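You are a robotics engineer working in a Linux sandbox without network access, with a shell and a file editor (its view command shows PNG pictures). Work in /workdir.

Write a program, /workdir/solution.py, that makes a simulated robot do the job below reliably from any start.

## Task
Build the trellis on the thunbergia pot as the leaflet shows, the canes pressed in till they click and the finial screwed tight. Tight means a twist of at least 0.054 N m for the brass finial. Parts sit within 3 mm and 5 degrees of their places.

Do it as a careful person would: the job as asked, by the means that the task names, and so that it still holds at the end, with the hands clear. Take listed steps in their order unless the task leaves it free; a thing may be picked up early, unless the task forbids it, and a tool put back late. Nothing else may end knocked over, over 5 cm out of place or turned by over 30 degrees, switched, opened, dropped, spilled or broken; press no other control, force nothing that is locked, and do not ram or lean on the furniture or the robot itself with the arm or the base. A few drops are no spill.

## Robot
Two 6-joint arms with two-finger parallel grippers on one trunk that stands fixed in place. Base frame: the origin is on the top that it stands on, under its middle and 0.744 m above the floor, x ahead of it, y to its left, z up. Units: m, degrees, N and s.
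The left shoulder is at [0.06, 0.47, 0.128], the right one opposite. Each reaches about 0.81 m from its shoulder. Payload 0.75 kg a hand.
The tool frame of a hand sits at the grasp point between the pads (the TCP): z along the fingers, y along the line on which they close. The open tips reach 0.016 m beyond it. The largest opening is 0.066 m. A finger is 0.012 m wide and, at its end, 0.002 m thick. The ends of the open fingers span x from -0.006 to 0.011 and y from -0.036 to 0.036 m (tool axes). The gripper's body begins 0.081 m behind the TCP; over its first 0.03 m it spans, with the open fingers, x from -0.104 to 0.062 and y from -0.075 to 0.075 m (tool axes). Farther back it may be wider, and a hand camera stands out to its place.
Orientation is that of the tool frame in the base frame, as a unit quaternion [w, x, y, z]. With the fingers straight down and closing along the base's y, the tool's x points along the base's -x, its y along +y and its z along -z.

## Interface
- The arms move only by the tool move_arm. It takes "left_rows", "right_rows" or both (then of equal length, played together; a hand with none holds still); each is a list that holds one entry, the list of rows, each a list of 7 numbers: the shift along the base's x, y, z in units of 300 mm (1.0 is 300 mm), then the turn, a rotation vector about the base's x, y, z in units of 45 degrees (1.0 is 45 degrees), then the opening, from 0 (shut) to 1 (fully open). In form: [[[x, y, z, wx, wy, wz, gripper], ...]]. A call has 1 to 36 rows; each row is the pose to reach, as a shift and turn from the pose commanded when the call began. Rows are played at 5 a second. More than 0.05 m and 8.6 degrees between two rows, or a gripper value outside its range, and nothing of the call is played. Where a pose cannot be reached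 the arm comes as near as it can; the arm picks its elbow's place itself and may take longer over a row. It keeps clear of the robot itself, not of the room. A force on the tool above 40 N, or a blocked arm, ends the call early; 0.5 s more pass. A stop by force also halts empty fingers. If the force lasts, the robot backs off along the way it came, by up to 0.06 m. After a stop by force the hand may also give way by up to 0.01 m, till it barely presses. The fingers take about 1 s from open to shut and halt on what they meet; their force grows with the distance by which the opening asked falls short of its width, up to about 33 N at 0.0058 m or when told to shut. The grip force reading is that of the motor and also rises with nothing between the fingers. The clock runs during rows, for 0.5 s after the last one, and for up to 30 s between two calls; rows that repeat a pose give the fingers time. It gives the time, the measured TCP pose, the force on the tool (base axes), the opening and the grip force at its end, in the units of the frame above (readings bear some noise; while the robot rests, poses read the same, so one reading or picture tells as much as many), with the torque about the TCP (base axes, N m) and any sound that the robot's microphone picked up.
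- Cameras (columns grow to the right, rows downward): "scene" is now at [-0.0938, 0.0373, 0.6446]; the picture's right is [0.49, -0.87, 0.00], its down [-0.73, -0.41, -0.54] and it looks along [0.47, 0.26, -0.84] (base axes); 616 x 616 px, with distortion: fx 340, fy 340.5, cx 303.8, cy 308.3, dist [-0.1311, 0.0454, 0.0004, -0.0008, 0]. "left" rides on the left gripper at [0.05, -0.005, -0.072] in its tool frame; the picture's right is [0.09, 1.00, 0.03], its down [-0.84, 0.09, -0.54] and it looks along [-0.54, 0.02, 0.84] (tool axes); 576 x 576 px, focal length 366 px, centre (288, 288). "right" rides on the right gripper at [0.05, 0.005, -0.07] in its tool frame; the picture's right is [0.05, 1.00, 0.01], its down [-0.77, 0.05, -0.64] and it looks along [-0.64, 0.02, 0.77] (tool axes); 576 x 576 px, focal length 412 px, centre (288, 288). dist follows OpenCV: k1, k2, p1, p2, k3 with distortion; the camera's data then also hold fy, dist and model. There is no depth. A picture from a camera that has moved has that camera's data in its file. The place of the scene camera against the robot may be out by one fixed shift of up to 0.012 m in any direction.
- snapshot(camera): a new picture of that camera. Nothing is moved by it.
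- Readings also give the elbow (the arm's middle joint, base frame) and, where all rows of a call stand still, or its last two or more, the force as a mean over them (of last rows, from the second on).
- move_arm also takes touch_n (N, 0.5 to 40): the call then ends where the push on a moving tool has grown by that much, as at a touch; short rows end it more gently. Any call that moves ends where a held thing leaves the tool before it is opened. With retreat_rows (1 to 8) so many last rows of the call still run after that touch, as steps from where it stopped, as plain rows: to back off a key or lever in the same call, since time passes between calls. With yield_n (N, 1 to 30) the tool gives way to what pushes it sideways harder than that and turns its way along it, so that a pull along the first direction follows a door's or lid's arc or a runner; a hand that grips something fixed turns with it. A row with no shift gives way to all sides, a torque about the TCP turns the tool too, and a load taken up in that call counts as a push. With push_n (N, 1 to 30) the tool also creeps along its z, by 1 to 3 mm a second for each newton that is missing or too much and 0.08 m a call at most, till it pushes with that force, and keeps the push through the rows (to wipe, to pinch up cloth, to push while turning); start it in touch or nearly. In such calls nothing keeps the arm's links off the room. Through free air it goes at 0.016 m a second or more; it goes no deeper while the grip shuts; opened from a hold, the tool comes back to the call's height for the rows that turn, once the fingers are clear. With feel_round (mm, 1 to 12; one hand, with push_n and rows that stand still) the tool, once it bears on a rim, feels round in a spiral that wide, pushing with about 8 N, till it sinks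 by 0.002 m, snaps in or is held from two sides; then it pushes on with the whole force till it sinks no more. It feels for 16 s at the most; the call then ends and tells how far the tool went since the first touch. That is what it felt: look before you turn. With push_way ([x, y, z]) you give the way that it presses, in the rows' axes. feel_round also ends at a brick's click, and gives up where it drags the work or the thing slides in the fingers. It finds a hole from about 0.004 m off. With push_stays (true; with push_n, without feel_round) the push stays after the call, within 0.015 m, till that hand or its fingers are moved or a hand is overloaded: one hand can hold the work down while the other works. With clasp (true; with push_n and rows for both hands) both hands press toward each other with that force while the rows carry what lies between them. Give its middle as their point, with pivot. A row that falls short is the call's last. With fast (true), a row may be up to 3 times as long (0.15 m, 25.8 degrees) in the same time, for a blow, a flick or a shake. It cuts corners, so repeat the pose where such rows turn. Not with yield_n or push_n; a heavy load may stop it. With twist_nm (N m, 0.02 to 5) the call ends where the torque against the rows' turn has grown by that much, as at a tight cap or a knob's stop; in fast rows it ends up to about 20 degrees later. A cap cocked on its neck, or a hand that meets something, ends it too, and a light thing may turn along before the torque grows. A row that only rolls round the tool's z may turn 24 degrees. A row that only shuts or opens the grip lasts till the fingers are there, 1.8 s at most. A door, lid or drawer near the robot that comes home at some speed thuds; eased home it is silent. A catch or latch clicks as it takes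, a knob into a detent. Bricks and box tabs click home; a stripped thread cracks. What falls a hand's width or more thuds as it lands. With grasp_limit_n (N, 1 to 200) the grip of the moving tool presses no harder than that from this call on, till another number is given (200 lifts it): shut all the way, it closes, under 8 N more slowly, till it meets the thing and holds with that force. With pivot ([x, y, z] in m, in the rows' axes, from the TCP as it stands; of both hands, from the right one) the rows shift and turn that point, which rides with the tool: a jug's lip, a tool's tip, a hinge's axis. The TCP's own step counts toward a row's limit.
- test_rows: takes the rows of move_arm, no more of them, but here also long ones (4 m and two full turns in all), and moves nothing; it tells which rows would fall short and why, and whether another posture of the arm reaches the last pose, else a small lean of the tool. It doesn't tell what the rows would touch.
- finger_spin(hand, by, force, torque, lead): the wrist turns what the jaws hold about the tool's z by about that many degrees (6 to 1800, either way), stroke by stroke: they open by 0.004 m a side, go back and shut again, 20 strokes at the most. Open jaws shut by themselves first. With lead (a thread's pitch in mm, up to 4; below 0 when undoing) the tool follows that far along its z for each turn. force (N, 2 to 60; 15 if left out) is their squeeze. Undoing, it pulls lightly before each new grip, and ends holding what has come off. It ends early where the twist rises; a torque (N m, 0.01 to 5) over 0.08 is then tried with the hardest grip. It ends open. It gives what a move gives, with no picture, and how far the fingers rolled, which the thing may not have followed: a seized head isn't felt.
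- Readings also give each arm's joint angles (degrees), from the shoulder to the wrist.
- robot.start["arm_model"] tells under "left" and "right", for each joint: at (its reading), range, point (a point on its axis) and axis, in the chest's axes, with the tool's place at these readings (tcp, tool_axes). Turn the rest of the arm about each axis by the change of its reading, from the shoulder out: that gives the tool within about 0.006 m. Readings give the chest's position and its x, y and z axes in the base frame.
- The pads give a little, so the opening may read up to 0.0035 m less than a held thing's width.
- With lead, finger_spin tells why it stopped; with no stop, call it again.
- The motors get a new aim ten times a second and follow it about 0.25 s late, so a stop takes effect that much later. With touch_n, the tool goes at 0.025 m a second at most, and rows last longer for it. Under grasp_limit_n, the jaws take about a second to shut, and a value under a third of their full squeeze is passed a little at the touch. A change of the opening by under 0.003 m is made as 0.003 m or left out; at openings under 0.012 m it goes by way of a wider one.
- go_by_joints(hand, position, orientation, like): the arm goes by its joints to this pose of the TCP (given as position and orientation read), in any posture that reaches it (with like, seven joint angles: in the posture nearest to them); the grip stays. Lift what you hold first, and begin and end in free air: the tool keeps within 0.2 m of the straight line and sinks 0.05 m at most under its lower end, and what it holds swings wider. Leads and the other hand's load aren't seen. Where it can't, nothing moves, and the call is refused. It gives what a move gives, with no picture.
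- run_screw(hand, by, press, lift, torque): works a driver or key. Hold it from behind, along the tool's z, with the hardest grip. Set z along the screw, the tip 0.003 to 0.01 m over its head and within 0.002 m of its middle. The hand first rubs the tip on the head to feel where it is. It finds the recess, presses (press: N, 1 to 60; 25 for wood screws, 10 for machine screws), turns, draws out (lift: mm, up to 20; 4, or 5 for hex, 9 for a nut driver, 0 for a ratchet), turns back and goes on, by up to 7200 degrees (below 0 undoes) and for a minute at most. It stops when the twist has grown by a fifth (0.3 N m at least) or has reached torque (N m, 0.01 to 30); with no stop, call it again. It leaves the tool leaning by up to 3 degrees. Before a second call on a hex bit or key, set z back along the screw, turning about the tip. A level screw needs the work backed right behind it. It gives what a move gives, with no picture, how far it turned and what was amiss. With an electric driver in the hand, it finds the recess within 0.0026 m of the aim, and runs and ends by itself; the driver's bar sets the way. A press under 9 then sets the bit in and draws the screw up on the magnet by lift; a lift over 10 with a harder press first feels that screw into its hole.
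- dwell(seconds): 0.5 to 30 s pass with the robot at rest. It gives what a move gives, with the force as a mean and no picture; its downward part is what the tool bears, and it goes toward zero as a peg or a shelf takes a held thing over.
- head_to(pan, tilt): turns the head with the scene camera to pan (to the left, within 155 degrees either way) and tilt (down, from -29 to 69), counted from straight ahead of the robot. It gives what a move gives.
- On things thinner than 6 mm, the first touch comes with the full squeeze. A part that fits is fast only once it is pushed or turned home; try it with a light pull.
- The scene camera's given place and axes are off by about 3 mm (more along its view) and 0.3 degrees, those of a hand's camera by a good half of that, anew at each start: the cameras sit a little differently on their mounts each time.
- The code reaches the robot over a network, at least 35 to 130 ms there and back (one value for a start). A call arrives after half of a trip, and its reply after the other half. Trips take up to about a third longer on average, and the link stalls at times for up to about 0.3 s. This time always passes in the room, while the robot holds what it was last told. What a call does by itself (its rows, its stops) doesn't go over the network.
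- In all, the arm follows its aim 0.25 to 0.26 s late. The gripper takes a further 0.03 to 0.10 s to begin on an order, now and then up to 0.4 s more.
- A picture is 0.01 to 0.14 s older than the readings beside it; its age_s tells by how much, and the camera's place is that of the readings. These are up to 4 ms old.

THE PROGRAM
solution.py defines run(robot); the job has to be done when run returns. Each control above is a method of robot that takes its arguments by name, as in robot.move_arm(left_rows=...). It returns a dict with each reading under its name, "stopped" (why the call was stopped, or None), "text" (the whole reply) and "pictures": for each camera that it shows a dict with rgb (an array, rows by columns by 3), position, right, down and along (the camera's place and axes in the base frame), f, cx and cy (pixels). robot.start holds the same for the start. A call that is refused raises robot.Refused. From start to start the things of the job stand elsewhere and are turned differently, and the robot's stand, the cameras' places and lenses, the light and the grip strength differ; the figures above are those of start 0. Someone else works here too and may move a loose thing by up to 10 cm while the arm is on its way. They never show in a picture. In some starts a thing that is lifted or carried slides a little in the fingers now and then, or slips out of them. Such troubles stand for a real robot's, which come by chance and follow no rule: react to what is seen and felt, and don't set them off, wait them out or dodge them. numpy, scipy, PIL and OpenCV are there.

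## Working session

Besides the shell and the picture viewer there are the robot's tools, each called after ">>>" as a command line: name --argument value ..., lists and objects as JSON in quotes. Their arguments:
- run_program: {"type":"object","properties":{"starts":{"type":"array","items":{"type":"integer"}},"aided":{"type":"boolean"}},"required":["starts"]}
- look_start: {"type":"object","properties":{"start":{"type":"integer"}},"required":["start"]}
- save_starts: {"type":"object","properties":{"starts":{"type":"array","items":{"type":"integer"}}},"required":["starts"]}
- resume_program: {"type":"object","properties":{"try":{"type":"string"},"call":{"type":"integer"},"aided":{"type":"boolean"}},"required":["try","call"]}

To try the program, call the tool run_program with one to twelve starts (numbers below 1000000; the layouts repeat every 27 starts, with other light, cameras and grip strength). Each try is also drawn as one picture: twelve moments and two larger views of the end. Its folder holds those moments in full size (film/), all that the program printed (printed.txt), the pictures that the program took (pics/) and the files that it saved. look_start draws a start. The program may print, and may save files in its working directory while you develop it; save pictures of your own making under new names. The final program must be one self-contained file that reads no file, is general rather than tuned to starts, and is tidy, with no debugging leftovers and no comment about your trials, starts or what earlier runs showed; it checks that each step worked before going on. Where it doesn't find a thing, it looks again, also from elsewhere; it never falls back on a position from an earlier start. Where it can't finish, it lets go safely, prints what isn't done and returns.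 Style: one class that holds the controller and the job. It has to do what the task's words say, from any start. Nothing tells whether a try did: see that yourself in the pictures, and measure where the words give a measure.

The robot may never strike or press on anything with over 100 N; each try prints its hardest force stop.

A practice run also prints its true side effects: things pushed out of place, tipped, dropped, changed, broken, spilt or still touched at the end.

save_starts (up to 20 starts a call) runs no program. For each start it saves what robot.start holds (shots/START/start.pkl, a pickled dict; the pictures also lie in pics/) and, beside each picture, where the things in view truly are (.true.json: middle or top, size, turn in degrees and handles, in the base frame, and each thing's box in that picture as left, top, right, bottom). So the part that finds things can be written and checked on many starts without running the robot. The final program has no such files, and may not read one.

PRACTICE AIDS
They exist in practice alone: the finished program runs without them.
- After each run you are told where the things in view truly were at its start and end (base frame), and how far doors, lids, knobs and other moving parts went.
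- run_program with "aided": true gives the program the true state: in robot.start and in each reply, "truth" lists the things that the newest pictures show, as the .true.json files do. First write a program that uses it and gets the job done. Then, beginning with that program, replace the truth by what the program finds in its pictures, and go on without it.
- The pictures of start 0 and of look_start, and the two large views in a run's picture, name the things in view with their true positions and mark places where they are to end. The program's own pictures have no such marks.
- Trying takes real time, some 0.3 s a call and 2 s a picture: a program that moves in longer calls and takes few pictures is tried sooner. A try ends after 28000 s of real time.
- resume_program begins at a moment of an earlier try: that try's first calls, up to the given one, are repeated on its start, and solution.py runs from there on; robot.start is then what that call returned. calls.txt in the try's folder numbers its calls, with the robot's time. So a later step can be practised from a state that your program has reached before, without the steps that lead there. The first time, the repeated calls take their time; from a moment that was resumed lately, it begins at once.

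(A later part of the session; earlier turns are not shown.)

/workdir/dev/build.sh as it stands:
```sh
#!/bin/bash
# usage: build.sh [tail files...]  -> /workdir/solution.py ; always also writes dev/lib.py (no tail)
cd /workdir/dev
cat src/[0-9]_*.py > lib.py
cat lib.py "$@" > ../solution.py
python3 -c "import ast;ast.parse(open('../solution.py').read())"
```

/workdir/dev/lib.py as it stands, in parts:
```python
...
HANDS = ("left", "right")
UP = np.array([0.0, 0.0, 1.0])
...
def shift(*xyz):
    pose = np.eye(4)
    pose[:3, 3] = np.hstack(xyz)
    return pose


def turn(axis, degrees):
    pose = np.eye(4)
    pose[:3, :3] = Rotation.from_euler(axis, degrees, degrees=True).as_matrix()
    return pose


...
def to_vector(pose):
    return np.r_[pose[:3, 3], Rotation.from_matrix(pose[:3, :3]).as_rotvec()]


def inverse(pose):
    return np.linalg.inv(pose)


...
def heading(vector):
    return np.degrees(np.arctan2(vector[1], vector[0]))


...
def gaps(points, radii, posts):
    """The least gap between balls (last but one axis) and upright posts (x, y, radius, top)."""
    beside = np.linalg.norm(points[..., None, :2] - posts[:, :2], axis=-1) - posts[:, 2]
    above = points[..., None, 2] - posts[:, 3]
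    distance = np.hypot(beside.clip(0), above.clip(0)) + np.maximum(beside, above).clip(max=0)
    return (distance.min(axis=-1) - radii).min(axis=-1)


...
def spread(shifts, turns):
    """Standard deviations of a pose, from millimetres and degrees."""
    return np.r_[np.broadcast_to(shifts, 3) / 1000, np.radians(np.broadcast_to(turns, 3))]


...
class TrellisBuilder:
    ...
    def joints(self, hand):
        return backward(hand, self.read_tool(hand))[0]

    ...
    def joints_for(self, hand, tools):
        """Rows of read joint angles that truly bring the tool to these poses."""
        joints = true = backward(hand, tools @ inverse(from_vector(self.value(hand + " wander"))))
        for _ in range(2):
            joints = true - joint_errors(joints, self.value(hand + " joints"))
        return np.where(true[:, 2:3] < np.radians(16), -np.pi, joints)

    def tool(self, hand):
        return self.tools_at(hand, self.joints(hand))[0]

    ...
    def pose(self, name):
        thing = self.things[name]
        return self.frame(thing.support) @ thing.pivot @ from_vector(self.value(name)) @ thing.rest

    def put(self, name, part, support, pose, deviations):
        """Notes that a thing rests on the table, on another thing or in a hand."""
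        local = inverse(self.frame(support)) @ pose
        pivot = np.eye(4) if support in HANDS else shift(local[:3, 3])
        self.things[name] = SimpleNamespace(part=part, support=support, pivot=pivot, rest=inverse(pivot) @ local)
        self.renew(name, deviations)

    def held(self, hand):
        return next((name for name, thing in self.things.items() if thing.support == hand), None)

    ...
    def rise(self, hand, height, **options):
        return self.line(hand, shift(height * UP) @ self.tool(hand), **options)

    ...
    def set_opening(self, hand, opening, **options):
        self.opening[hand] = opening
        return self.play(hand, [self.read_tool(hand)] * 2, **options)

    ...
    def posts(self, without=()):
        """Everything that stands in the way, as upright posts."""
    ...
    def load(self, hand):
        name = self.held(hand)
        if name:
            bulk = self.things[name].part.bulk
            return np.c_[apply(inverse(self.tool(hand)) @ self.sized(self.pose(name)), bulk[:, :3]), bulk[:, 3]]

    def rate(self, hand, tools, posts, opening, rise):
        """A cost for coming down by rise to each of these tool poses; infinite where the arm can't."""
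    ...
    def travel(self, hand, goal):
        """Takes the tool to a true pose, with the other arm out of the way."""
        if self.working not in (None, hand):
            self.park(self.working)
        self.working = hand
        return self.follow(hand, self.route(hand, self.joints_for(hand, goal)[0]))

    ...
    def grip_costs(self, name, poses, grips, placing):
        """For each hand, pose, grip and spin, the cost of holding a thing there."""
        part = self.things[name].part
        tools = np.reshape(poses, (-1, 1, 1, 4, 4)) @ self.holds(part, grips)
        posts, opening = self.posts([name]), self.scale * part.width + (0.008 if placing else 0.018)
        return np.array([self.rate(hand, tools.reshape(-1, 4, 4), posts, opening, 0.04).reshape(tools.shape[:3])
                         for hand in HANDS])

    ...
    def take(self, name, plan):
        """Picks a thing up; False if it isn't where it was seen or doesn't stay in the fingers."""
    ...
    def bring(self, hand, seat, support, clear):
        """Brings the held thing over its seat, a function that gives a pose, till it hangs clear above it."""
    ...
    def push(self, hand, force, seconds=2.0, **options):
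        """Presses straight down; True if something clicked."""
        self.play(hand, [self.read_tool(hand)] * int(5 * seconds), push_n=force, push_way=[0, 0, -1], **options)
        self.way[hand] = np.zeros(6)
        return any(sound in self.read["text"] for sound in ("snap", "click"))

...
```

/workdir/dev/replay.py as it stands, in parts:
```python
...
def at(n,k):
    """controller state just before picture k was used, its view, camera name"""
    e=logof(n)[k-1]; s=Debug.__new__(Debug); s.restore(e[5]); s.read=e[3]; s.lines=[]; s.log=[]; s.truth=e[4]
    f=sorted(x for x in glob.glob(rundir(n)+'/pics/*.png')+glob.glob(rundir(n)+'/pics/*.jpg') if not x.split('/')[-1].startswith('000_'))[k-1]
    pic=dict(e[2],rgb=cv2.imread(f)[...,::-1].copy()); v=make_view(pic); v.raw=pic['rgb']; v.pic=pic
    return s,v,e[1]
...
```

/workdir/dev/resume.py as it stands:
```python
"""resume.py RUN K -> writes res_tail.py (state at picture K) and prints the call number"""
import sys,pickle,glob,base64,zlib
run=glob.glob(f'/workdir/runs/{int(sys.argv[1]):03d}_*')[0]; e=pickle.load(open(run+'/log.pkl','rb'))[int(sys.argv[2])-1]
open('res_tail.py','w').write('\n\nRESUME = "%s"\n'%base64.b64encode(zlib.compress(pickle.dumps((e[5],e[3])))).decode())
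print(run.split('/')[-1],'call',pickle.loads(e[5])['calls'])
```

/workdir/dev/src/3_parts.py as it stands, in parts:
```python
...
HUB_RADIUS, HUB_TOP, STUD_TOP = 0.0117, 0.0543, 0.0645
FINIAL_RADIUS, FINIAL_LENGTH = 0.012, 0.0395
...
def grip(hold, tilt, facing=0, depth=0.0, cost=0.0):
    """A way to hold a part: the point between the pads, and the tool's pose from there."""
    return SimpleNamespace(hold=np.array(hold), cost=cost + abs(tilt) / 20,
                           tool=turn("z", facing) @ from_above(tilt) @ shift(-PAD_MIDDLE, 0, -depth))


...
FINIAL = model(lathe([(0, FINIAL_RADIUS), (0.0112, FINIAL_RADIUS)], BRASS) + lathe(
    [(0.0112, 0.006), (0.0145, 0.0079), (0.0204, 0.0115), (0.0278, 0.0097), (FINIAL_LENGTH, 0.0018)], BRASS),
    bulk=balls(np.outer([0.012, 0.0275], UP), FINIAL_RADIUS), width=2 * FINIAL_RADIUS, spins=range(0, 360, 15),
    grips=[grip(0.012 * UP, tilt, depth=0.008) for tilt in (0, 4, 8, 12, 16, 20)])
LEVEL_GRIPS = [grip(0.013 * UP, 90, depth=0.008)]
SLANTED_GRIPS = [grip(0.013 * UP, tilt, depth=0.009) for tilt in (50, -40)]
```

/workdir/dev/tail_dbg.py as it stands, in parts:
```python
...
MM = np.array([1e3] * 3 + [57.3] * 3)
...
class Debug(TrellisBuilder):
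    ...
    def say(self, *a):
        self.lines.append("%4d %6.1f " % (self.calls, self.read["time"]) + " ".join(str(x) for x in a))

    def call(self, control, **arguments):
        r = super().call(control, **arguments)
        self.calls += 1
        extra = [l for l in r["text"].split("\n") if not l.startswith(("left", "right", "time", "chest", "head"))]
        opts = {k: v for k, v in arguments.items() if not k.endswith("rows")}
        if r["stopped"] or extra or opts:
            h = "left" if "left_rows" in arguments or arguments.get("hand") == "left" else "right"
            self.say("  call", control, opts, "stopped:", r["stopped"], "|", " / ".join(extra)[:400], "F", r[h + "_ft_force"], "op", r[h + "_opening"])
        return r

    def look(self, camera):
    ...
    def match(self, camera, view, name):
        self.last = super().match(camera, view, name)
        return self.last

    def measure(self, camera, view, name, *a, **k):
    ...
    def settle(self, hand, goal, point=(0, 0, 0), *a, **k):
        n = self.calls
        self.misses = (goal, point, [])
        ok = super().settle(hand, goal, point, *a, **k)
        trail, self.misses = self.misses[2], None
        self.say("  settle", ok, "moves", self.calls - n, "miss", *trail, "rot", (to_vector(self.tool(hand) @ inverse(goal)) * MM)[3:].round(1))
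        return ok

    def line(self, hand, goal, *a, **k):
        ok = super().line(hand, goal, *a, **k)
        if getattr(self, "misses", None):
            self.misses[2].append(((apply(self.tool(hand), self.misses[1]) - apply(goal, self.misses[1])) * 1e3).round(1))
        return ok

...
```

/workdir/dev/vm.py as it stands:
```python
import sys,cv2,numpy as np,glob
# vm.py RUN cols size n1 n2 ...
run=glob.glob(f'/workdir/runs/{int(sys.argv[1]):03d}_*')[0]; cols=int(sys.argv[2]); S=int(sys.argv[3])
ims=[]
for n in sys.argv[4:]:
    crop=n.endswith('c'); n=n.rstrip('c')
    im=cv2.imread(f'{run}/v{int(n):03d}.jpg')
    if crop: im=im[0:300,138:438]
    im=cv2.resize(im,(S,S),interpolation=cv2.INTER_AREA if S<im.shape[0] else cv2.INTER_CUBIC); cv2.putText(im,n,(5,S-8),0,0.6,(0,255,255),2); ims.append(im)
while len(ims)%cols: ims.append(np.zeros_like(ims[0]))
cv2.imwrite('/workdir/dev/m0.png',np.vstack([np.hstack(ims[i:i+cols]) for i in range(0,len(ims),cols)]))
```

View /workdir/runs/013_start0/film.png

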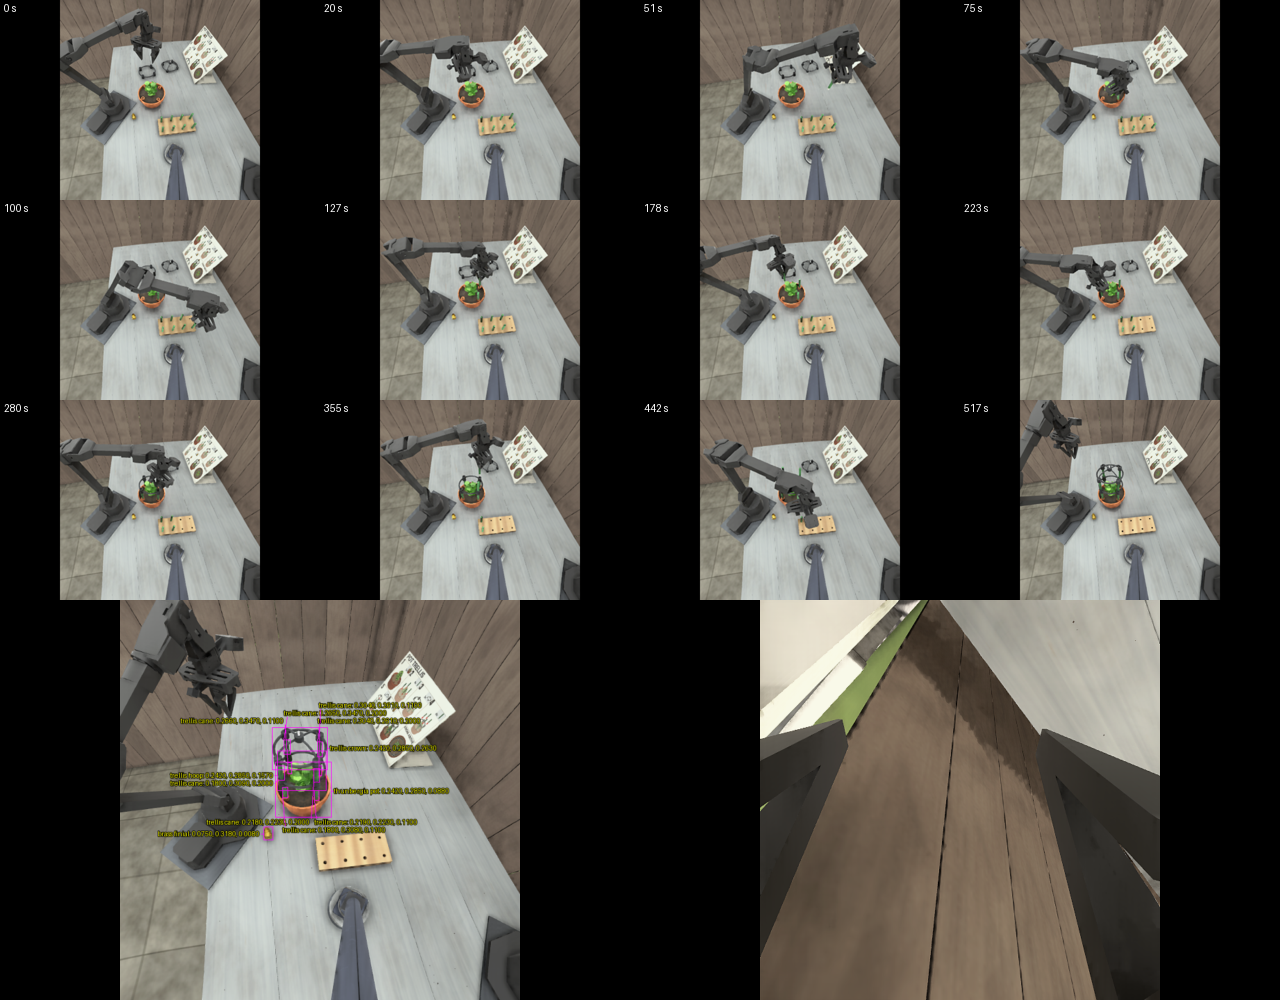

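```bash
cd /workdir/runs/013_start0 && cut -c1-200 trace.txt | grep -v settle | tail -n +45
```

```text
 125  221.2   v030 left cane 6 ok share 1.00 n 57 surprise 1.2 moved [ 0.4 -0.1  0.3 -0.1  0.2  0. ] | est-truth [ 3.8 -0.9  1.7] lean 2.0/2
 125  221.2   v030 left pot ok share 0.91 n 160 surprise 0.4 moved [ 0.2  0.1  0.3  0.  -0.1  0. ] | est-truth [ 3.  -1.5  0.5] lean 0.1/0
 127  223.2   v031 left cane 6 ok share 0.96 n 68 surprise 2.4 moved [-0.2 -0.1  0.4 -0.1  0.5 -0. ] | est-truth [ 3.3 -2.   1.3] lean 0.5/1
 127  223.2   v031 left pot ok share 0.85 n 120 surprise 0.2 moved [ 0.2 -0.1  0.1 -0.  -0.  -0.1] | est-truth [ 3.1 -1.6  0.4] lean 0.1/0
 132  232.3   call move_arm {'push_n': 10, 'push_way': [0, 0, -1]} stopped: None | heard: snap F [-1.3, 1.3, 10.8] op 0.0103
 135  236.4   v032 left pot ok share 0.90 n 123 surprise 0.3 moved [ 0.3  0.   0.  -0.  -0.1 -0. ] | est-truth [ 3.1 -1.6  0.4] lean 0.1/0
 135  236.4   v032 left cane 6 ok share 1.00 n 60 surprise 0.7 moved [-0.1  0.   0.9 -0.   0.7  0. ] | est-truth [ 2.6 -0.9  2. ] lean 0.6/0
 135  236.4 CANE 3 True cpu 1.8
 139  248.4   v033 left hoop ok share 0.86 n 274 surprise 7.5 moved [ 0.5  0.7 -2.1 -0.1  0.  -0.3] | est-truth [ 2.9 -1.6 -0.3] lean 0.0/0
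 142  252.0   v034 left hoop ok share 0.90 n 312 surprise 1.5 moved [ 0.1 -0.2 -0.5 -0.1  0.1 -0.1] | est-truth [ 2.8 -1.6 -0.6] lean 0.1/0
 146  257.1   v035 left hoop ok share 0.96 n 260 surprise 0.4 moved [-0.1  0.1 -0.   0.1  0.3 -0. ] | est-truth [ 2.2 -2.4 -0.6] lean 0.6/0
 149  264.4   v036 left hoop ok share 0.93 n 257 surprise 0.7 moved [ 0.1  0.   0.2 -0.  -0.1 -0.1] | est-truth [ 2.9 -0.8 -0.6] lean 0.5/0
 149  264.4   v036 left pot ok share 0.97 n 63 surprise 0.2 moved [ 0.   0.3  0.2  0.  -0.   0. ] | est-truth [ 2.9 -1.4 -0.2] lean 0.1/0
 151  266.4   v037 left hoop ok share 0.93 n 252 surprise 1.6 moved [ 0.1 -0.2 -0.   0.1 -0.   0. ] | est-truth [ 3.  -0.4 -0.1] lean 0.1/0
 151  266.4   v037 left pot ok share 0.94 n 59 surprise 0.3 moved [ 0.1 -0.1 -0.1 -0.  -0.  -0.1] | est-truth [ 2.9 -1.5 -0.2] lean 0.1/0
 156  275.7   call move_arm {'push_n': 12, 'push_way': [0, 0, -1]} stopped: None |  F [1.0, 0.0, 13.0] op 0.0209
 156  275.7 ring pushed False [ 0.8  0.2 -0.9  0.7 -0.  -0.3]
 159  279.8   v038 left pot ok share 1.00 n 68 surprise 0.1 moved [ 0.1 -0.1 -0.1 -0.  -0.   0. ] | est-truth [ 2.8 -1.5 -0.2] lean 0.1/0
 159  279.8   v038 left hoop ok share 0.83 n 246 surprise 0.4 moved [-0.3 -0.1 -0.3 -0.7 -0.3  0.1] | est-truth [ 2.9 -0.8 -1.2] lean 0.4/0
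 159  279.8 ring left [ 0.5  0.  -1.2  0.  -0.3 -0.2]
 159  279.8 HOOP True
 161  284.4   v039 left cane 5 ok share 1.00 n 80 surprise 0.4 moved [ 2.  -0.9  0.1 -0.1  0.7 -0.1] | est-truth [ 2.3 -0.8 -0.2] lean 0.7/0
 164  287.7   v040 left cane 5 ok share 0.95 n 110 surprise 3.6 moved [-0.2  0.   1.2  0.   0.2 -0.1] | est-truth [ 2.2 -0.8  0.4] lean 0.8/0
 168  292.9   v041 left cane 5 ok share 0.94 n 73 surprise 0.9 moved [ 0.  -0.6 -0.1 -0.5 -0.2 -0.1] | est-truth [ 2.5 -0.8 -0.2] lean 0.9/0
 171  300.0   v042 left cane 5 ok share 1.00 n 49 surprise 2.2 moved [-0.   0.2  0.3  0.2  0.2 -0. ] | est-truth [ 3.9 -0.  -0.6] lean 0.7/1
 171  300.0   v042 left pot ok share 0.84 n 114 surprise 0.6 moved [-1.  -0.2  0.2  0.   0.1  0. ] | est-truth [ 2.8 -1.3 -0.2] lean 0.1/0
 171  300.0   v042 left hoop ok share 0.81 n 211 surprise 1.2 moved [ 0.   0.1  0.6 -0.   0.2  0.1] | est-truth [ 2.9 -0.8 -0.8] lean 0.2/0
 174  303.3   v043 left cane 5 ok share 0.98 n 51 surprise 1.6 moved [-0.1  0.1 -0.2 -0.  -0.1  0. ] | est-truth [ 3.7 -1.  -0.4] lean 0.0/1
 174  303.3   v043 left pot ok share 0.82 n 106 surprise 0.1 moved [ 0.  -0.1 -0.  -0.  -0.  -0. ] | est-truth [ 2.8 -1.2 -0.1] lean 0.1/0
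 174  303.3   v043 left hoop ok share 0.77 n 212 surprise 0.5 moved [ 0.1 -0.1 -0.1 -0.1 -0.1  0. ] | est-truth [ 2.8 -0.8 -0.8] lean 0.2/0
 178  311.4   call move_arm {'push_n': 10, 'push_way': [0, 0, -1]} stopped: None |  F [-0.3, 1.0, 9.1] op 0.0103
 181  315.9   v044 left hoop ok share 0.83 n 230 surprise 0.6 moved [-0.4 -0.3  0.2 -0.1  0.1  0. ] | est-truth [ 2.8 -1.7 -0.9] lean 0.2/0
 181  315.9   v044 left cane 5 ok share 1.00 n 23 surprise 0.2 moved [-0.1  0.2  0.1 -0.2  0.1 -0. ] | est-truth [ 3.1 -0.7 -0.6] lean 0.4/0
 189  328.5   call move_arm {'push_n': 28, 'push_way': [0, 0, -1]} stopped: None | heard: snap F [4.1, -1.5, 32.5] op 0.0
 191  330.4 CANE 4 True cpu 3.8
 194  336.8   v047 left cane 1 ok share 0.99 n 76 surprise 0.4 moved [ 1.5 -2.  -0.   0.1  0.4 -0.3] | est-truth [ 1.7 -2.  -0.2] lean 0.4/0
 198  341.8   v048 left cane 1 ok share 0.95 n 106 surprise 2.3 moved [-0.2 -0.3  0.7 -0.   0.2  0. ] | est-truth [ 1.7 -2.1  0. ] lean 0.5/0
 203  348.2   v049 left cane 1 ok share 0.97 n 75 surprise 0.9 moved [-0.6 -0.4  0.2 -0.3  0.5  0.1] | est-truth [ 2.  -1.6 -0.3] lean 1.0/1
 205  352.9   v050 left cane 1 ok share 0.94 n 72 surprise 1.5 moved [-0.  -0.1 -0.5  0.1  0.3  0. ] | est-truth [ 3.2 -1.3 -0.8] lean 0.9/1
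 205  352.9   v050 left pot ok share 0.79 n 65 surprise 1.9 moved [ 0.4  0.5 -0.8  0.1  0.   0. ] | est-truth [ 2.7 -1.5 -0.1] lean 0.1/0
 205  352.9   v050 left hoop ok share 0.92 n 258 surprise 6.8 moved [-0.4 -0.8 -0.5  0.3 -0.   0. ] | est-truth [ 2.1 -1.5 -1.1] lean 0.2/0
 207  355.0   v051 left cane 1 ok share 0.95 n 78 surprise 1.3 moved [-0.1  0.2 -0.4  0.2  0.3 -0.1] | est-truth [ 3.7 -1.9 -0.8] lean 0.3/1
 207  355.0   v051 left pot ok share 0.95 n 82 surprise 0.7 moved [ 0.   0.4  0.   0.  -0.   0. ] | est-truth [ 2.3 -1.2 -0.3] lean 0.1/0
 207  355.0   v051 left hoop ok share 0.94 n 282 surprise 0.9 moved [-0.1 -0.2 -0.1  0.1  0.  -0. ] | est-truth [ 2.  -1.4 -1.2] lean 0.1/0
 210  361.1   call move_arm {'push_n': 10, 'push_way': [0, 0, -1]} stopped: None |  F [1.5, -2.3, 12.6] op 0.0103
 213  365.2   v052 left hoop ok share 0.93 n 258 surprise 0.5 moved [-0.4  0.1 -0.1  0.   0.1  0. ] | est-truth [ 2.1 -1.3 -1.2] lean 0.1/0
 213  365.2   v052 left cane 1 ok share 0.94 n 83 surprise 2.8 moved [ 0.   0.1 -0.8  0.7  1.5  0. ] | est-truth [ 3.6 -2.2 -2.1] lean 1.7/0
 221  377.8   call move_arm {'push_n': 28, 'push_way': [0, 0, -1]} stopped: None | heard: snap F [2.6, -1.1, 32.8] op 0.0
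 223  379.6 CANE 5 True cpu 1.9
 226  385.4   v055 left cane 4 ok share 0.96 n 81 surprise 0.4 moved [ 1.8 -0.7  0.1 -0.3  0.7  0.2] | est-truth [ 2.2 -0.4 -0.1] lean 0.7/0
 229  388.9   v056 left cane 4 ok share 0.96 n 102 surprise 3.5 moved [-0.6 -0.3  1.1 -0.1  0.2 -0.1] | est-truth [ 1.9 -0.6  0.4] lean 0.9/0
 233  394.1   v057 left cane 4 ok share 0.91 n 61 surprise 1.0 moved [-0.3  0.5 -0.1  0.5  0.3  0.1] | est-truth [ 2.9 -0.6  0.6] lean 1.0/1
 236  401.7   v058 left cane 4 ok share 0.95 n 75 surprise 1.4 moved [-0.4 -0.2 -0.7 -0.3  0.4 -0. ] | est-truth [ 2.9 -0.3 -1.2] lean 1.2/1
 236  401.7   v058 left pot ok share 0.82 n 72 surprise 0.2 moved [-0.2  0.2 -0.2 -0.  -0.  -0. ] | est-truth [ 2.4 -1.   0.1] lean 0.1/0
 236  401.7   v058 left hoop ok share 0.83 n 259 surprise 1.7 moved [ 0.3  0.1 -0.4 -0.   0.2 -0. ] | est-truth [ 2.2 -1.6 -1.1] lean 0.2/0
 238  403.8   v059 left cane 4 ok share 0.94 n 73 surprise 0.5 moved [ 0.3  0.1 -0.2  0.  -0.1 -0. ] | est-truth [ 2.9 -0.1 -1.4] lean 0.3/1
 238  403.8   v059 left pot ok share 0.97 n 84 surprise 0.5 moved [-0.3  0.1  0.1 -0.   0.   0. ] | est-truth [ 2.5 -1.3 -0. ] lean 0.1/0
 238  403.8   v059 left hoop ok share 0.88 n 291 surprise 0.4 moved [ 0.  -0.  -0.1  0.   0.  -0. ] | est-truth [ 2.3 -1.7 -1.1] lean 0.2/0
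 242  411.7   call move_arm {'push_n': 10, 'push_way': [0, 0, -1]} stopped: None |  F [0.3, 0.0, 12.6] op 0.0103
 245  415.8   v060 left hoop ok share 0.88 n 271 surprise 0.9 moved [-0.2  0.4 -0.3  0.1  0.1 -0. ] | est-truth [ 2.4 -0.7 -1.1] lean 0.1/0
 245  415.8   v060 left cane 4 ok share 0.98 n 85 surprise 1.5 moved [-0.   0.1  0.3 -0.5  1.1  0. ] | est-truth [ 2.6 -0.6 -1. ] lean 1.3/0
 254  430.1   call move_arm {'push_n': 28, 'push_way': [0, 0, -1]} stopped: None | heard: snap F [1.5, 0.1, 30.8] op 0.0
 256  431.9 CANE 6 True cpu 1.9
 260  443.3   v063 left cane 0 ok share 1.00 n 74 surprise 0.4 moved [ 1.5 -2.3 -0.2  0.1  0.1  0.2] | est-truth [ 1.4 -1.2  0. ] lean 0.1/0
 263  446.9   v064 left cane 0 ok share 0.97 n 111 surprise 3.5 moved [ 0.2 -0.2  0.9  0.2 -0.1  0.1] | est-truth [ 1.5 -1.4  0.4] lean 0.2/0
 267  452.0   v065 left cane 0 ok share 0.91 n 73 surprise 1.5 moved [-0.4  0.5 -0.4  0.5  0.3 -0.1] | est-truth [ 1.7 -1.4  0. ] lean 0.9/1
 269  457.0   v066 left cane 0 ok share 0.86 n 67 surprise 0.9 moved [-0.  -0.2 -0.1 -0.1  0.   0. ] | est-truth [ 3.2 -1.6 -0.3] lean 1.1/1
 269  457.0   v066 left pot ok share 0.90 n 93 surprise 0.3 moved [ 0.6 -0.1  0.1 -0.  -0.1 -0.2] | est-truth [ 2.5 -1.6  0.1] lean 0.1/0
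 269  457.0   v066 left hoop ok share 0.88 n 284 surprise 3.4 moved [-0.4  0.4  0.  -0.1 -0.3  0. ] | est-truth [ 2.9 -1.6 -1.1] lean 0.2/0
 271  459.0   v067 left cane 0 ok share 0.92 n 73 surprise 0.6 moved [ 0.1  0.  -0.2 -0.  -0.1  0.1] | est-truth [ 2.4 -1.4 -0.7] lean 0.5/1
 271  459.0   v067 left pot ok share 0.95 n 101 surprise 0.8 moved [ 0.  -0.5  0.  -0.1  0.  -0. ] | est-truth [ 2.9 -1.4  0.1] lean 0.2/0
 271  459.0   v067 left hoop ok share 0.87 n 223 surprise 1.0 moved [-0.1  0.1  0.   0.  -0.1 -0. ] | est-truth [ 3.  -1.5 -1.1] lean 0.2/0
 278  471.2   call move_arm {'push_n': 10, 'push_way': [0, 0, -1]} stopped: None | heard: snap F [-1.5, -0.5, 11.4] op 0.0103
 281  475.4   v068 left hoop ok share 0.93 n 254 surprise 0.5 moved [-0.4  0.1  0.1  0.  -0.   0. ] | est-truth [ 3.  -1.4 -1.1] lean 0.2/0
 281  475.4   v068 left cane 0 ok share 0.93 n 78 surprise 0.3 moved [ 0.  -0.   0.1  0.4 -0.4  0. ] | est-truth [ 2.9 -1.6  0.1] lean 0.3/0
 281  475.4 CANE 7 True cpu 1.6
 284  483.0   v069 left crown ok share 0.80 n 544 surprise 8.9 moved [-0.4  0.7 -3.  -0.1 -0.2 -0. ] | est-truth [ 2.7 -3.6  0.5] lean 0.0/0
 287  486.2   v070 left crown ok share 0.88 n 622 surprise 1.2 moved [-0.   0.1 -0.4 -0.1 -0.1 -0. ] | est-truth [ 2.8 -3.7  0.5] lean 0.0/0
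 291  491.4   v071 left crown ok share 0.91 n 557 surprise 0.3 moved [ 0.2  0.1 -0.5  0.1 -0.2  0. ] | est-truth [ 2.8 -3.3 -0.7] lean 1.2/1
 294  498.4   v072 left crown ok share 0.91 n 553 surprise 0.9 moved [-0.3  0.2  0.   0.1  0.1 -0. ] | est-truth [ 4.  -1.1 -0.7] lean 1.5/2
 294  498.4   v072 left pot ok share 0.93 n 89 surprise 0.3 moved [ 0.6  0.1 -0.   0.  -0.1  0.2] | est-truth [ 3.4 -1.6  0.4] lean 0.1/0
 297  502.1   v073 left crown ok share 0.91 n 538 surprise 0.2 moved [-0.1  0.1 -0.   0.   0.   0. ] | est-truth [ 3.9 -1.2 -0.3] lean 0.4/0
 297  502.1   v073 left pot ok share 0.94 n 87 surprise 0.1 moved [ 0.2 -0.2 -0.1 -0.  -0.   0. ] | est-truth [ 3.3 -1.6  0.4] lean 0.1/0
 300  508.5   call move_arm {'push_n': 12, 'push_way': [0, 0, -1]} stopped: None |  F [3.5, -1.8, 16.2] op 0.022
 300  508.5 ring pushed False [  0.9   1.   -1.4   2.1   0.8 -89.9]
 303  512.4   v074 left pot ok share 0.82 n 28 surprise 0.2 moved [ 0.2  0.4  0.   0.1 -0.  -0. ] | est-truth [ 3.3 -1.7  0.4] lean 0.1/0
 303  512.4   v074 left crown ok share 0.95 n 565 surprise 4.0 moved [ 1.3 -1.1  0.3 -0.8 -1.8  0. ] | est-truth [ 3.6 -1.4 -0.2] lean 0.1/0
 303  512.4 ring left [ -0.   -0.1  -1.2   0.    0.  -89.9]
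 303  512.4 CROWN True
 305  517.2   v075 scene pot ok share 0.95 n 170 surprise 0.6 moved [ 0.7 -0.4  0.4  0.  -0.   0.1] | est-truth [ 3.  -1.7  0.4] lean 0.1/0
 305  517.2   v075 scene hoop ok share 0.85 n 163 surprise 0.1 moved [-0.1 -0.  -0.2  0.   0.   0. ] | est-truth [ 2.9 -1.9 -0.7] lean 0.2/0
 305  517.2   v075 scene crown ok share 0.97 n 337 surprise 2.1 moved [-0.3  0.2 -1.1 -0.2  0.  -0. ] | est-truth [ 3.4 -1.7 -0.4] lean 0.1/0
 305  517.2 scale 0.9842 table -3.1
 305  517.2 left joints [-0.31  0.13  0.46  1.59 -1.17  0.57 -0.18 -1.25 -0.17] camera [-0.5   0.75 -0.09 -0.1   0.02  0.11] slack [0.13 0.62 0.59 0.08 0.2  0.13]
 305  517.2 right joints [0. 0. 0. 0. 0. 0. 0. 0. 0.] camera [0. 0. 0. 0. 0. 0.] slack [0.15 0.9  0.45 0.1  0.2  0.15]
```

```bash
cd /workdir/dev && python3 resume.py 13 75 && cat > exp7.py <<'E'


def lying(centre, way, length):
    return shift(centre) @ turn("z", way) @ turn("y", 90) @ shift(0, 0, -length / 2)


def set_down(s, hand, poses, grips, then):
    """poses: candidate places; then: cost of going on from each"""
    name = s.held(hand)
    tools = poses @ inverse(s.pose(name)) @ s.tool(hand)
    costs = s.rate(hand, tools, s.posts(), s.read[hand + "_opening"] + 0.012, 0.04) + then
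    k = costs.argmin(); place = poses[k]
    s.say("set down at", place[:3, 3], heading(place[:3, 0]), heading(place[:3, 2]), "cost", costs[k], then[k], "feasible", np.isfinite(costs).sum())
    goal = lambda h: shift(h * UP) @ place @ inverse(s.pose(name)) @ s.tool(hand)
    s.travel(hand, goal(0.035))
    s.measure(hand, s.look(hand), name)
    s.look("scene"); s.say([t for t in s.truth if "fin" in t["name"]])
    s.settle(hand, goal(0.006), within=0.002)
    s.line(hand, goal(-0.002), step=0.004)
    s.push(hand, 2, 1.0)
    s.say("down", (to_vector(inverse(place) @ s.pose(name)) * MM).round(1), s.read[hand + "_ft_force"])
    s.look("scene"); s.say([t for t in s.truth if "fin" in t["name"]])
    s.put(name, FINIAL, "table", shift(*(s.pose(name)[:2, 3] - place[:2, 3]), 0) @ place, spread([2, 2, 0.3], [0.3, 0.3, 3]))
    s.set_opening(hand, s.scale * FINIAL.width + 0.014)
    s.line(hand, s.tool(hand) @ shift(0, 0, -0.035))
    s.measure(hand, s.look(hand), name)
    s.look("scene"); s.say([t for t in s.truth if "fin" in t["name"]])


def experiment(s):
    v = s.look("scene")
    t = [t for t in s.truth if "fin" in t["name"]][0]
    best = []
    for way in range(0, 360, 20):
        s.put("finial", FINIAL, "table", lying([*t["centre"][:2], s.table + s.scale * FINIAL_RADIUS], way, s.scale * FINIAL_LENGTH), spread([4, 4, 0.3], [0.5, 0.5, 12]))
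        f = s.match("scene", v, "finial"); best.append((f.share, way))
    s.say(np.round(best, 2).tolist())
    s.put("finial", FINIAL, "table", lying([*t["centre"][:2], s.table + s.scale * FINIAL_RADIUS], max(best)[1], s.scale * FINIAL_LENGTH), spread([4, 4, 0.3], [0.5, 0.5, 12]))
    s.measure("scene", v, "finial")
    grid = np.array([[x, y, s.table] for x in np.arange(0.12, 0.42, 0.04) for y in np.arange(-0.32, 0.33, 0.04)])
    s.block = [np.array([[0.153 + d * 0.588, 0.059 - d * 0.809, 0.06, 0.02] for d in (-0.07, 0, 0.07)])]
    grid = grid[gaps(grid[:, None], 0.0, s.posts(["finial"])[1:]) > 0.05]
    plan = s.plan("finial", SLANTED_GRIPS, np.zeros((2, 2)))
    s.say("slanted", plan.hand, plan.cost, plan.spin)
    if plan.cost > 7:
        plan = s.plan("finial", LEVEL_GRIPS, np.zeros((2, 1)))
        s.say("level", plan.hand, plan.cost, plan.spin)
        s.say("take", s.take("finial", plan), s.read[plan.hand + "_opening"])
        poses = np.array([lying(p + s.scale * FINIAL_RADIUS * UP, w, s.scale * FINIAL_LENGTH) for p in grid for w in range(0, 360, 45)])
        then = s.grip_costs("finial", poses, SLANTED_GRIPS, False)[HANDS.index(plan.hand)].min(axis=(1, 2))
        set_down(s, plan.hand, poses, None, then)
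        plan = s.plan("finial", SLANTED_GRIPS, np.zeros((2, 2)))
        s.say("slanted", plan.hand, plan.cost, plan.spin)
    s.say("take", s.take("finial", plan), s.read[plan.hand + "_opening"])
    poses = np.array([shift(p) @ turn("z", w) for p in grid for w in range(0, 360, 30)])
    then = np.repeat(s.grip_costs("finial", poses[::12], FINIAL.grips[:1], False)[0].min(axis=(1, 2)), 12)
    set_down(s, plan.hand, poses, None, then)
    top = s.pose("crown") @ shift(s.scale * HUB_TOP * UP)
    plan = s.plan("finial", FINIAL.grips, s.grip_costs("finial", top, FINIAL.grips, True).min(axis=3)[:, 0])
    s.say("top", plan.hand, plan.cost, plan.spin, plan.grip.cost)
    s.say("take", s.take("finial", plan), s.read[plan.hand + "_opening"])
    goal = s.bring(plan.hand, lambda: s.pose("crown") @ shift(s.scale * HUB_TOP * UP), ["crown"], s.scale * (STUD_TOP - HUB_TOP) + 0.003)
    s.look(plan.hand)
    s.look("scene"); s.say([t for t in s.truth if "fin" in t["name"] or "crown" in t["name"]])
E
./build.sh tail_dbg.py res_tail.py exp7.py
```

```text
013_start0 call 305
```

>>> resume_program --try "013_start0" --call 305 --aided true

```text
start 0: the program ran to its end; ended at 534 s after 12 calls; force stops 0; side effects: none; picture: runs/014_start0/film.png
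truly, at the start (base frame, m): thunbergia pot middle [0.242, 0.285, 0.088], turned -156.0 degrees; trellis hoop middle [0.448, 0.457, 0.012], turned -132.0 degrees; trellis crown middle [0.608, 0.329, 0.028], turned 143.0 degrees; trellis cane middle [0.125, 0.148, 0.045], turned 84.0 degrees; trellis cane middle [0.16, 0.1, 0.045], turned -147.0 degrees; trellis cane middle [0.194, 0.052, 0.045], turned 93.0 degrees; trellis cane middle [0.229, 0.005, 0.045], turned 106.0 degrees; trellis cane middle [0.078, 0.113, 0.045], turned -50.0 degrees; trellis cane middle [0.112, 0.065, 0.045], turned -164.0 degrees; trellis cane middle [0.147, 0.018, 0.045], turned 132.0 degrees; trellis cane middle [0.181, -0.03, 0.045], turned 164.0 degrees; brass finial middle [0.075, 0.318, 0.008], turned 59.0 degrees; cane block middle [0.153, 0.059, 0.007], turned -144.0 degrees
truly, at the end (base frame, m): thunbergia pot middle [0.242, 0.285, 0.088], turned -156.0 degrees; trellis hoop middle [0.242, 0.285, 0.157], turned -156.0 degrees; trellis crown middle [0.242, 0.285, 0.263], turned 114.0 degrees; trellis cane middle [0.18, 0.309, 0.2], turned 93.0 degrees; trellis cane middle [0.304, 0.261, 0.2], turned -149.0 degrees; trellis cane middle [0.266, 0.347, 0.11], turned 163.0 degrees; trellis cane middle [0.219, 0.223, 0.11], turned -7.0 degrees; trellis cane middle [0.265, 0.347, 0.2], turned -9.0 degrees; trellis cane middle [0.218, 0.223, 0.2], turned -126.0 degrees; trellis cane middle [0.18, 0.308, 0.11], turned -70.0 degrees; trellis cane middle [0.304, 0.261, 0.11], turned -169.0 degrees; brass finial middle [0.075, 0.318, 0.008], turned 59.0 degrees; cane block middle [0.153, 0.058, 0.007], turned -144.0 degrees
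Traceback (most recent call last):
  File "solution.py", line 1084, in run
    experiment(b) if "experiment" in globals() else b.build()
    ~~~~~~~~~~^^^
  File "solution.py", line 1142, in experiment
    set_down(s, plan.hand, poses, None, then)
    ~~~~~~~~^^^^^^^^^^^^^^^^^^^^^^^^^^^^^^^^^
  File "solution.py", line 1101, in set_down
    tools = poses @ inverse(s.pose(name)) @ s.tool(hand)
                            ~~~~~~^^^^^^
  File "solution.py", line 551, in pose
    thing = self.things[name]
            ~~~~~~~~~~~^^^^^^
KeyError: None
```

```bash
cd /workdir/dev && cut -c1-250 ../runs/014*/trace.txt | head -30; python3 vm.py 14 3 500 1 2 3 4 5 2>&1 | tail -1
```

```text
 306  517.2 [[0.26, 0.0], [0.93, 20.0], [1.0, 40.0], [1.0, 60.0], [0.89, 80.0], [0.29, 100.0], [0.35, 120.0], [0.43, 140.0], [0.28, 160.0], [0.45, 180.0], [0.47, 200.0], [0.7, 220.0], [0.69, 240.0], [0.66, 260.0], [0.44, 280.0], [0.29, 300.0], [0.31,
 306  517.2   v001 scene finial ok share 1.00 n 34 surprise 1.0 moved [ 0.   1.1  0.2 11.6 -0.   0. ] | est-truth [ 2.3 -1.6  0.7] lean 90.0/90
 306  517.2 slanted left inf 0
 306  517.2 level left inf 0
 309  526.9   v002 left finial ok share 0.92 n 84 surprise 2.6 moved [-0.6  0.9  0.1  0.9  0.7 -0.1] | est-truth [ 2.1 -1.   0.8] lean 90.6/90
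 310  528.6   settle True moves 1 miss [-0.2  1.7  0.8] rot [ 0.5 -0.2  0.7]
 312  529.5   v003 left finial ok share 0.89 n 82 surprise 2.7 moved [-0.3 -0.1 -0.4 -0.1  0.5 -0.1] | est-truth [ 2.  -1.1  0.8] lean 91.0/90
 317  533.9   settle False moves 5 miss [-0.1  1.9 40.6] [-0.1  1.9 40.6] [-0.1  1.9 40.6] [-0.1  1.9 40.6] [-0.1  1.9 40.6] rot [ 0.9 -0.5  0.6]
 317  533.9 take False 0.041
 317  533.9 Traceback (most recent call last):
  File "solution.py", line 1084, in run
    experiment(b) if "experiment" in globals() else b.build()
    ~~~~~~~~~~^^^
  File "solution.py", line 1142, in experiment
    set_down(s, plan.hand, poses, None, then)
    ~~~~~~~~^^^^^^^^^^^^^^^^^^^^^^^^^^^^^^^^^
  File "solution.py", line 1101, in set_down
    tools = poses @ inverse(s.pose(name)) @ s.tool(hand)
                            ~~~~~~^^^^^^
  File "solution.py", line 551, in pose
    thing = self.things[name]
            ~~~~~~~~~~~^^^^^^
KeyError: None

 317  533.9 scale 0.9836 table -2.8
 317  533.9 left joints [-0.31  0.15  0.52  1.57 -1.14  0.56 -0.27 -1.49  0.37] camera [-0.49  0.68 -0.05 -0.12  0.02  0.1 ] slack [0.16 0.62 0.59 0.11 0.2  0.19]
 317  533.9 right joints [0. 0. 0. 0. 0. 0. 0. 0. 0.] camera [0. 0. 0. 0. 0. 0.] slack [0.15 0.9  0.45 0.1  0.2  0.15]
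AttributeError: 'NoneType' object has no attribute 'shape'
```

View /workdir/dev/m0.png

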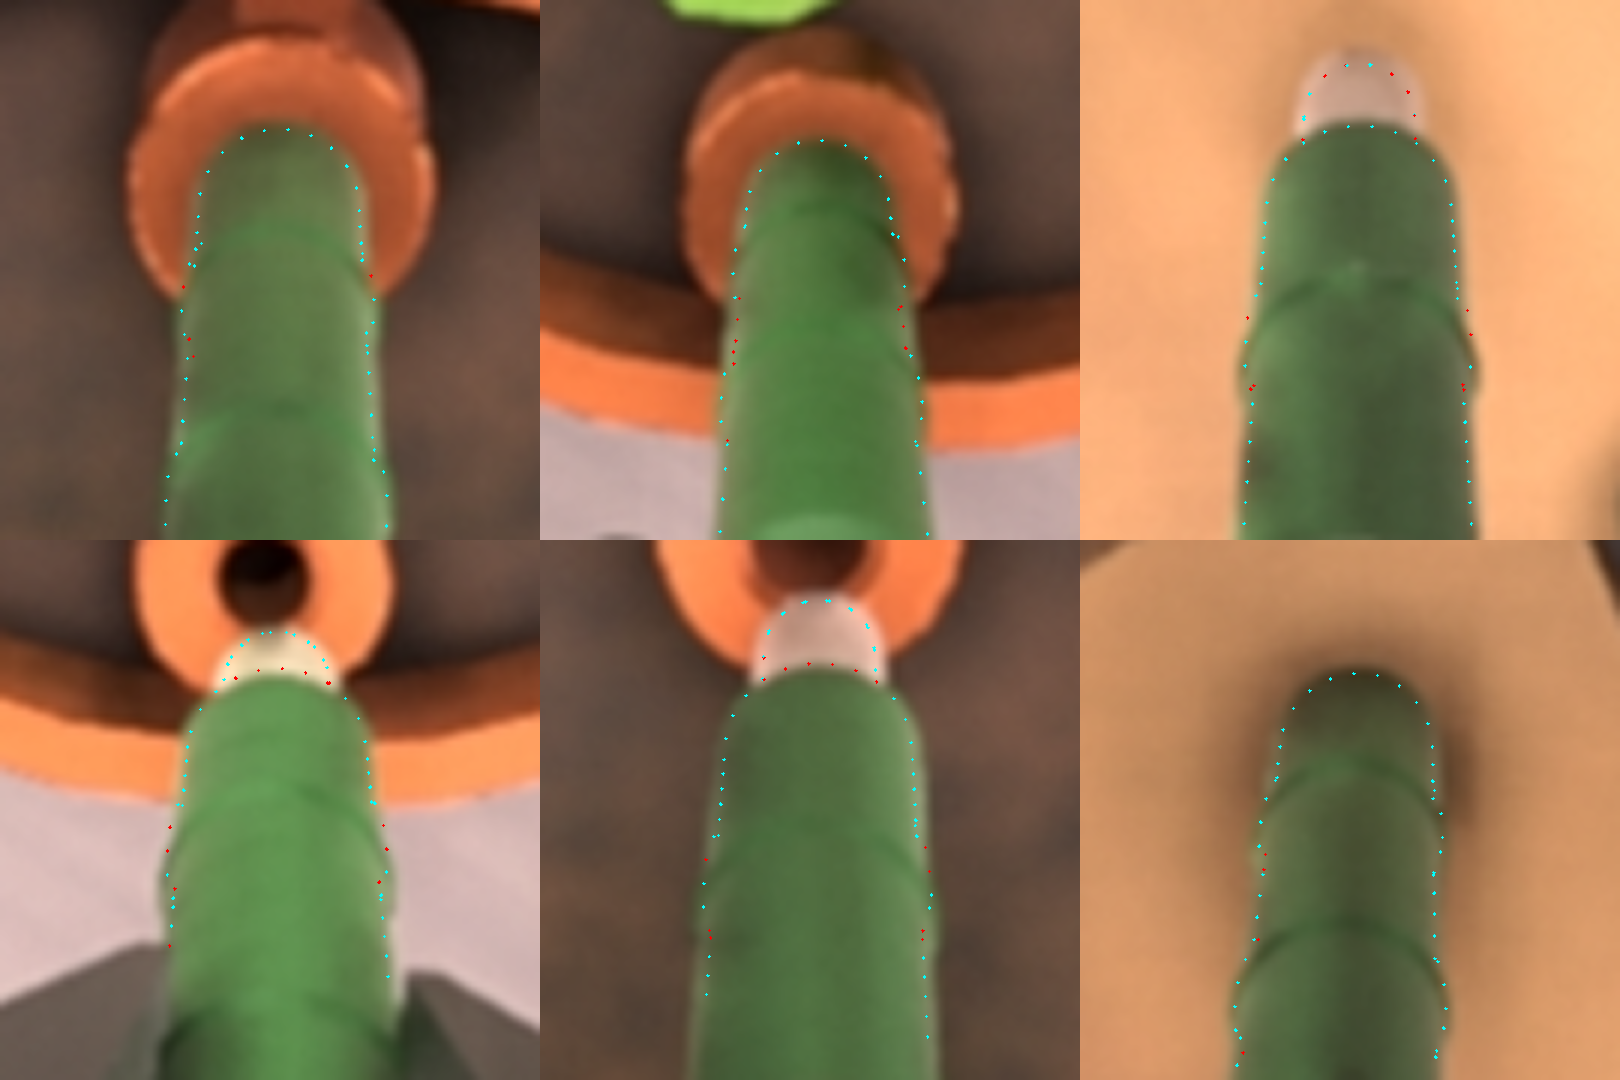

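```bash
cd /workdir/dev && cat > t15.py <<'E'
from replay import *
s,v,c=at(14,3)
print(np.degrees(s.joints('left')), s.read['left_joint angles'])
P=s.pose('finial'); print(P.round(3))
g=LEVEL_GRIPS[0]
T=P@shift(s.scale*g.hold)@g.tool
for h in (0.05,0.04,0.03,0.02,0.0):
    print(h,np.degrees(s.joints_for('left',shift(h*UP)@T)))
for k in ('left',):
    print(s.robot.start if hasattr(s,'robot') else '')
import pickle
d=pickle.load(open('/workdir/shots/0/start.pkl','rb'))
for j in d['arm_model']['left'].items(): print(j)
E
python3 t15.py; python3 vm.py 14 3 500 1 2 3
```

```text
[ 84.84 -30.37 152.23  -1.36  59.02 131.97] [84.8, -30.2, 0.0, 152.2, -1.3, 58.9, 131.8]
[[-0.01 -0.74  0.68  0.06]
 [-0.01  0.68  0.74  0.3 ]
 [-1.   -0.   -0.01  0.01]
 [ 0.    0.    0.    1.  ]]
0.05 [[ 84.49 -31.7  151.    -1.06  61.15 130.81]]
0.04 [[ 84.49 -30.19 152.3   -1.04  58.32 130.78]]
0.03 [[ 84.49 -28.5  153.54  -1.03  55.38 130.74]]
0.02 [[ 84.49 -26.64 154.71  -1.    52.34 130.71]]
0.0 [[ 84.49 -22.35 156.82  -0.94  45.91 130.61]]

('at', [29.71, -15.21, 0.0, 95.4, 0.03, 100.45, 29.64])
('range', [[-175.0, 175.0], [-104.0, 70.0], [0.0, 0.0], [2.0, 178.0], [-175.0, 175.0], [-105.0, 126.0], [-175.0, 175.0]])
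('point', [[0.06, 0.47, -0.048], [0.06, 0.47, 0.0], [0.06, 0.47, 0.0], [0.0415, 0.4805, 0.3051], [0.2127, 0.3829, 0.3392], [0.2983, 0.334, 0.3563], [0.2973, 0.3346, 0.2515]])
('axis', [[0.0, 0.0, -1.0], [0.4956, 0.8685, 0.0], [0.0, 0.0, 0.0], [0.4956, 0.8685, 0.0], [-0.8558, 0.4884, -0.1704], [0.4957, 0.8685, -0.0004], [0.0099, -0.0052, 0.9999]])
('slides', [False, False, False, False, False, False, False])
('tcp', [0.2964, 0.335, 0.1565])
('tool_axes', [[-1.0, 0.0004, 0.0092], [0.0005, 1.0, 0.0052], [-0.0092, 0.0052, -0.9999]])
```

View /workdir/dev/m0.png

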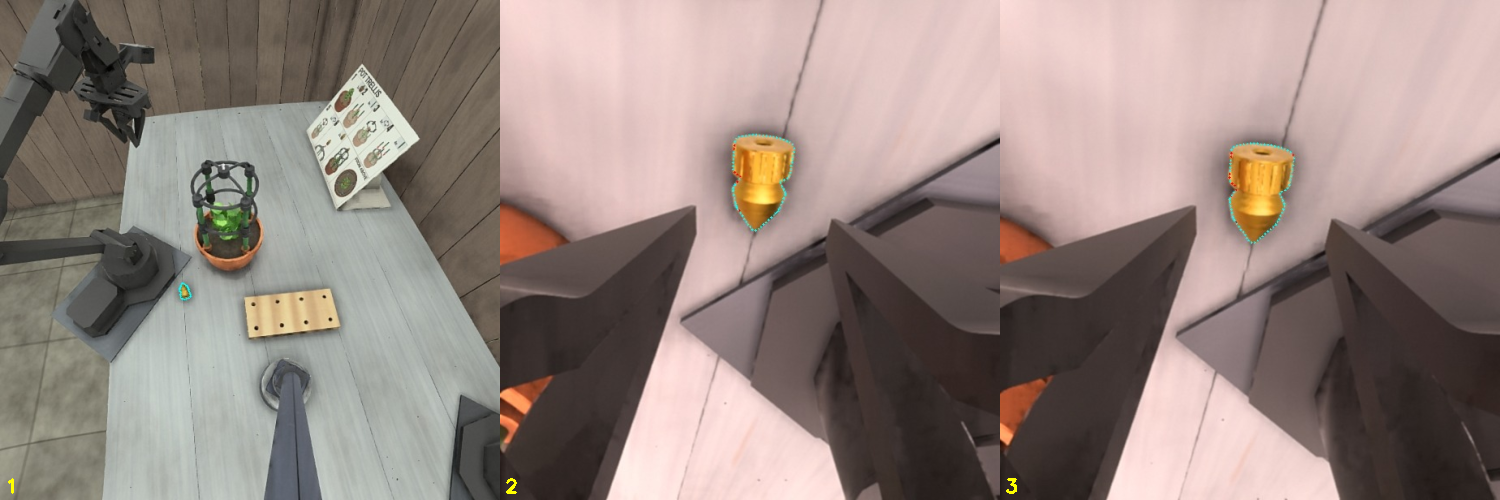

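```bash
cd /workdir/dev && tail -12 ../runs/014*/calls.txt | cut -c1-200; python3 resume.py 14 3 && cat > exp8.py <<'E'


def experiment(s):
    s.rise("left", -0.03)
    s.say(s.read["text"])
    s.say({k: v for k, v in s.read.items() if k not in ("pictures", "text", "truth")})
    r = s.robot.test_rows(left_rows=[[[0, 0, -0.02 * k, 0, 0, 0, 0.6] for k in range(1, 8)]])
    s.say({k: v for k, v in r.items() if k not in ("pictures", "truth")})
    r = s.robot.test_rows(left_rows=[[[0, -0.3, 0, 0, 0, 0, 0.6], [0, -0.3, -0.1, 0, 0, 0, 0.6]]])
    s.say({k: v for k, v in r.items() if k not in ("pictures", "truth")})
    s.look("scene")
E
./build.sh tail_dbg.py res_tail.py exp8.py
```

```text
306 517.5 s snapshot
307 523.7 s move_arm
308 526.9 s move_arm
309 527.0 s snapshot
310 528.6 s move_arm
311 529.5 s move_arm
312 529.6 s snapshot
313 530.6 s move_arm
314 531.4 s move_arm
315 532.2 s move_arm
316 533.0 s move_arm
317 533.9 s move_arm
014_start0 call 312
```

>>> resume_program --try "014_start0" --call 312 --aided true

```text
start 0: the program ran to its end; ended at 531 s after 4 calls; force stops 0; side effects: none; picture: runs/015_start0/film.png
truly, at the start (base frame, m): thunbergia pot middle [0.242, 0.285, 0.088], turned -156.0 degrees; trellis hoop middle [0.448, 0.457, 0.012], turned -132.0 degrees; trellis crown middle [0.608, 0.329, 0.028], turned 143.0 degrees; trellis cane middle [0.125, 0.148, 0.045], turned 84.0 degrees; trellis cane middle [0.16, 0.1, 0.045], turned -147.0 degrees; trellis cane middle [0.194, 0.052, 0.045], turned 93.0 degrees; trellis cane middle [0.229, 0.005, 0.045], turned 106.0 degrees; trellis cane middle [0.078, 0.113, 0.045], turned -50.0 degrees; trellis cane middle [0.112, 0.065, 0.045], turned -164.0 degrees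; trellis cane middle [0.147, 0.018, 0.045], turned 132.0 degrees; trellis cane middle [0.181, -0.03, 0.045], turned 164.0 degrees; brass finial middle [0.075, 0.318, 0.008], turned 59.0 degrees; cane block middle [0.153, 0.059, 0.007], turned -144.0 degrees
truly, at the end (base frame, m): thunbergia pot middle [0.242, 0.285, 0.088], turned -156.0 degrees; trellis hoop middle [0.242, 0.285, 0.157], turned -156.0 degrees; trellis crown middle [0.242, 0.285, 0.263], turned 114.0 degrees; trellis cane middle [0.18, 0.309, 0.2], turned 93.0 degrees; trellis cane middle [0.304, 0.261, 0.2], turned -149.0 degrees; trellis cane middle [0.266, 0.347, 0.11], turned 163.0 degrees; trellis cane middle [0.219, 0.223, 0.11], turned -7.0 degrees; trellis cane middle [0.265, 0.347, 0.2], turned -9.0 degrees; trellis cane middle [0.218, 0.223, 0.2], turned -126.0 degrees; trellis cane middle [0.18, 0.308, 0.11], turned -70.0 degrees; trellis cane middle [0.304, 0.261, 0.11], turned -169.0 degrees; brass finial middle [0.075, 0.318, 0.008], turned 59.0 degrees; cane block middle [0.153, 0.058, 0.007], turned -144.0 degrees
```

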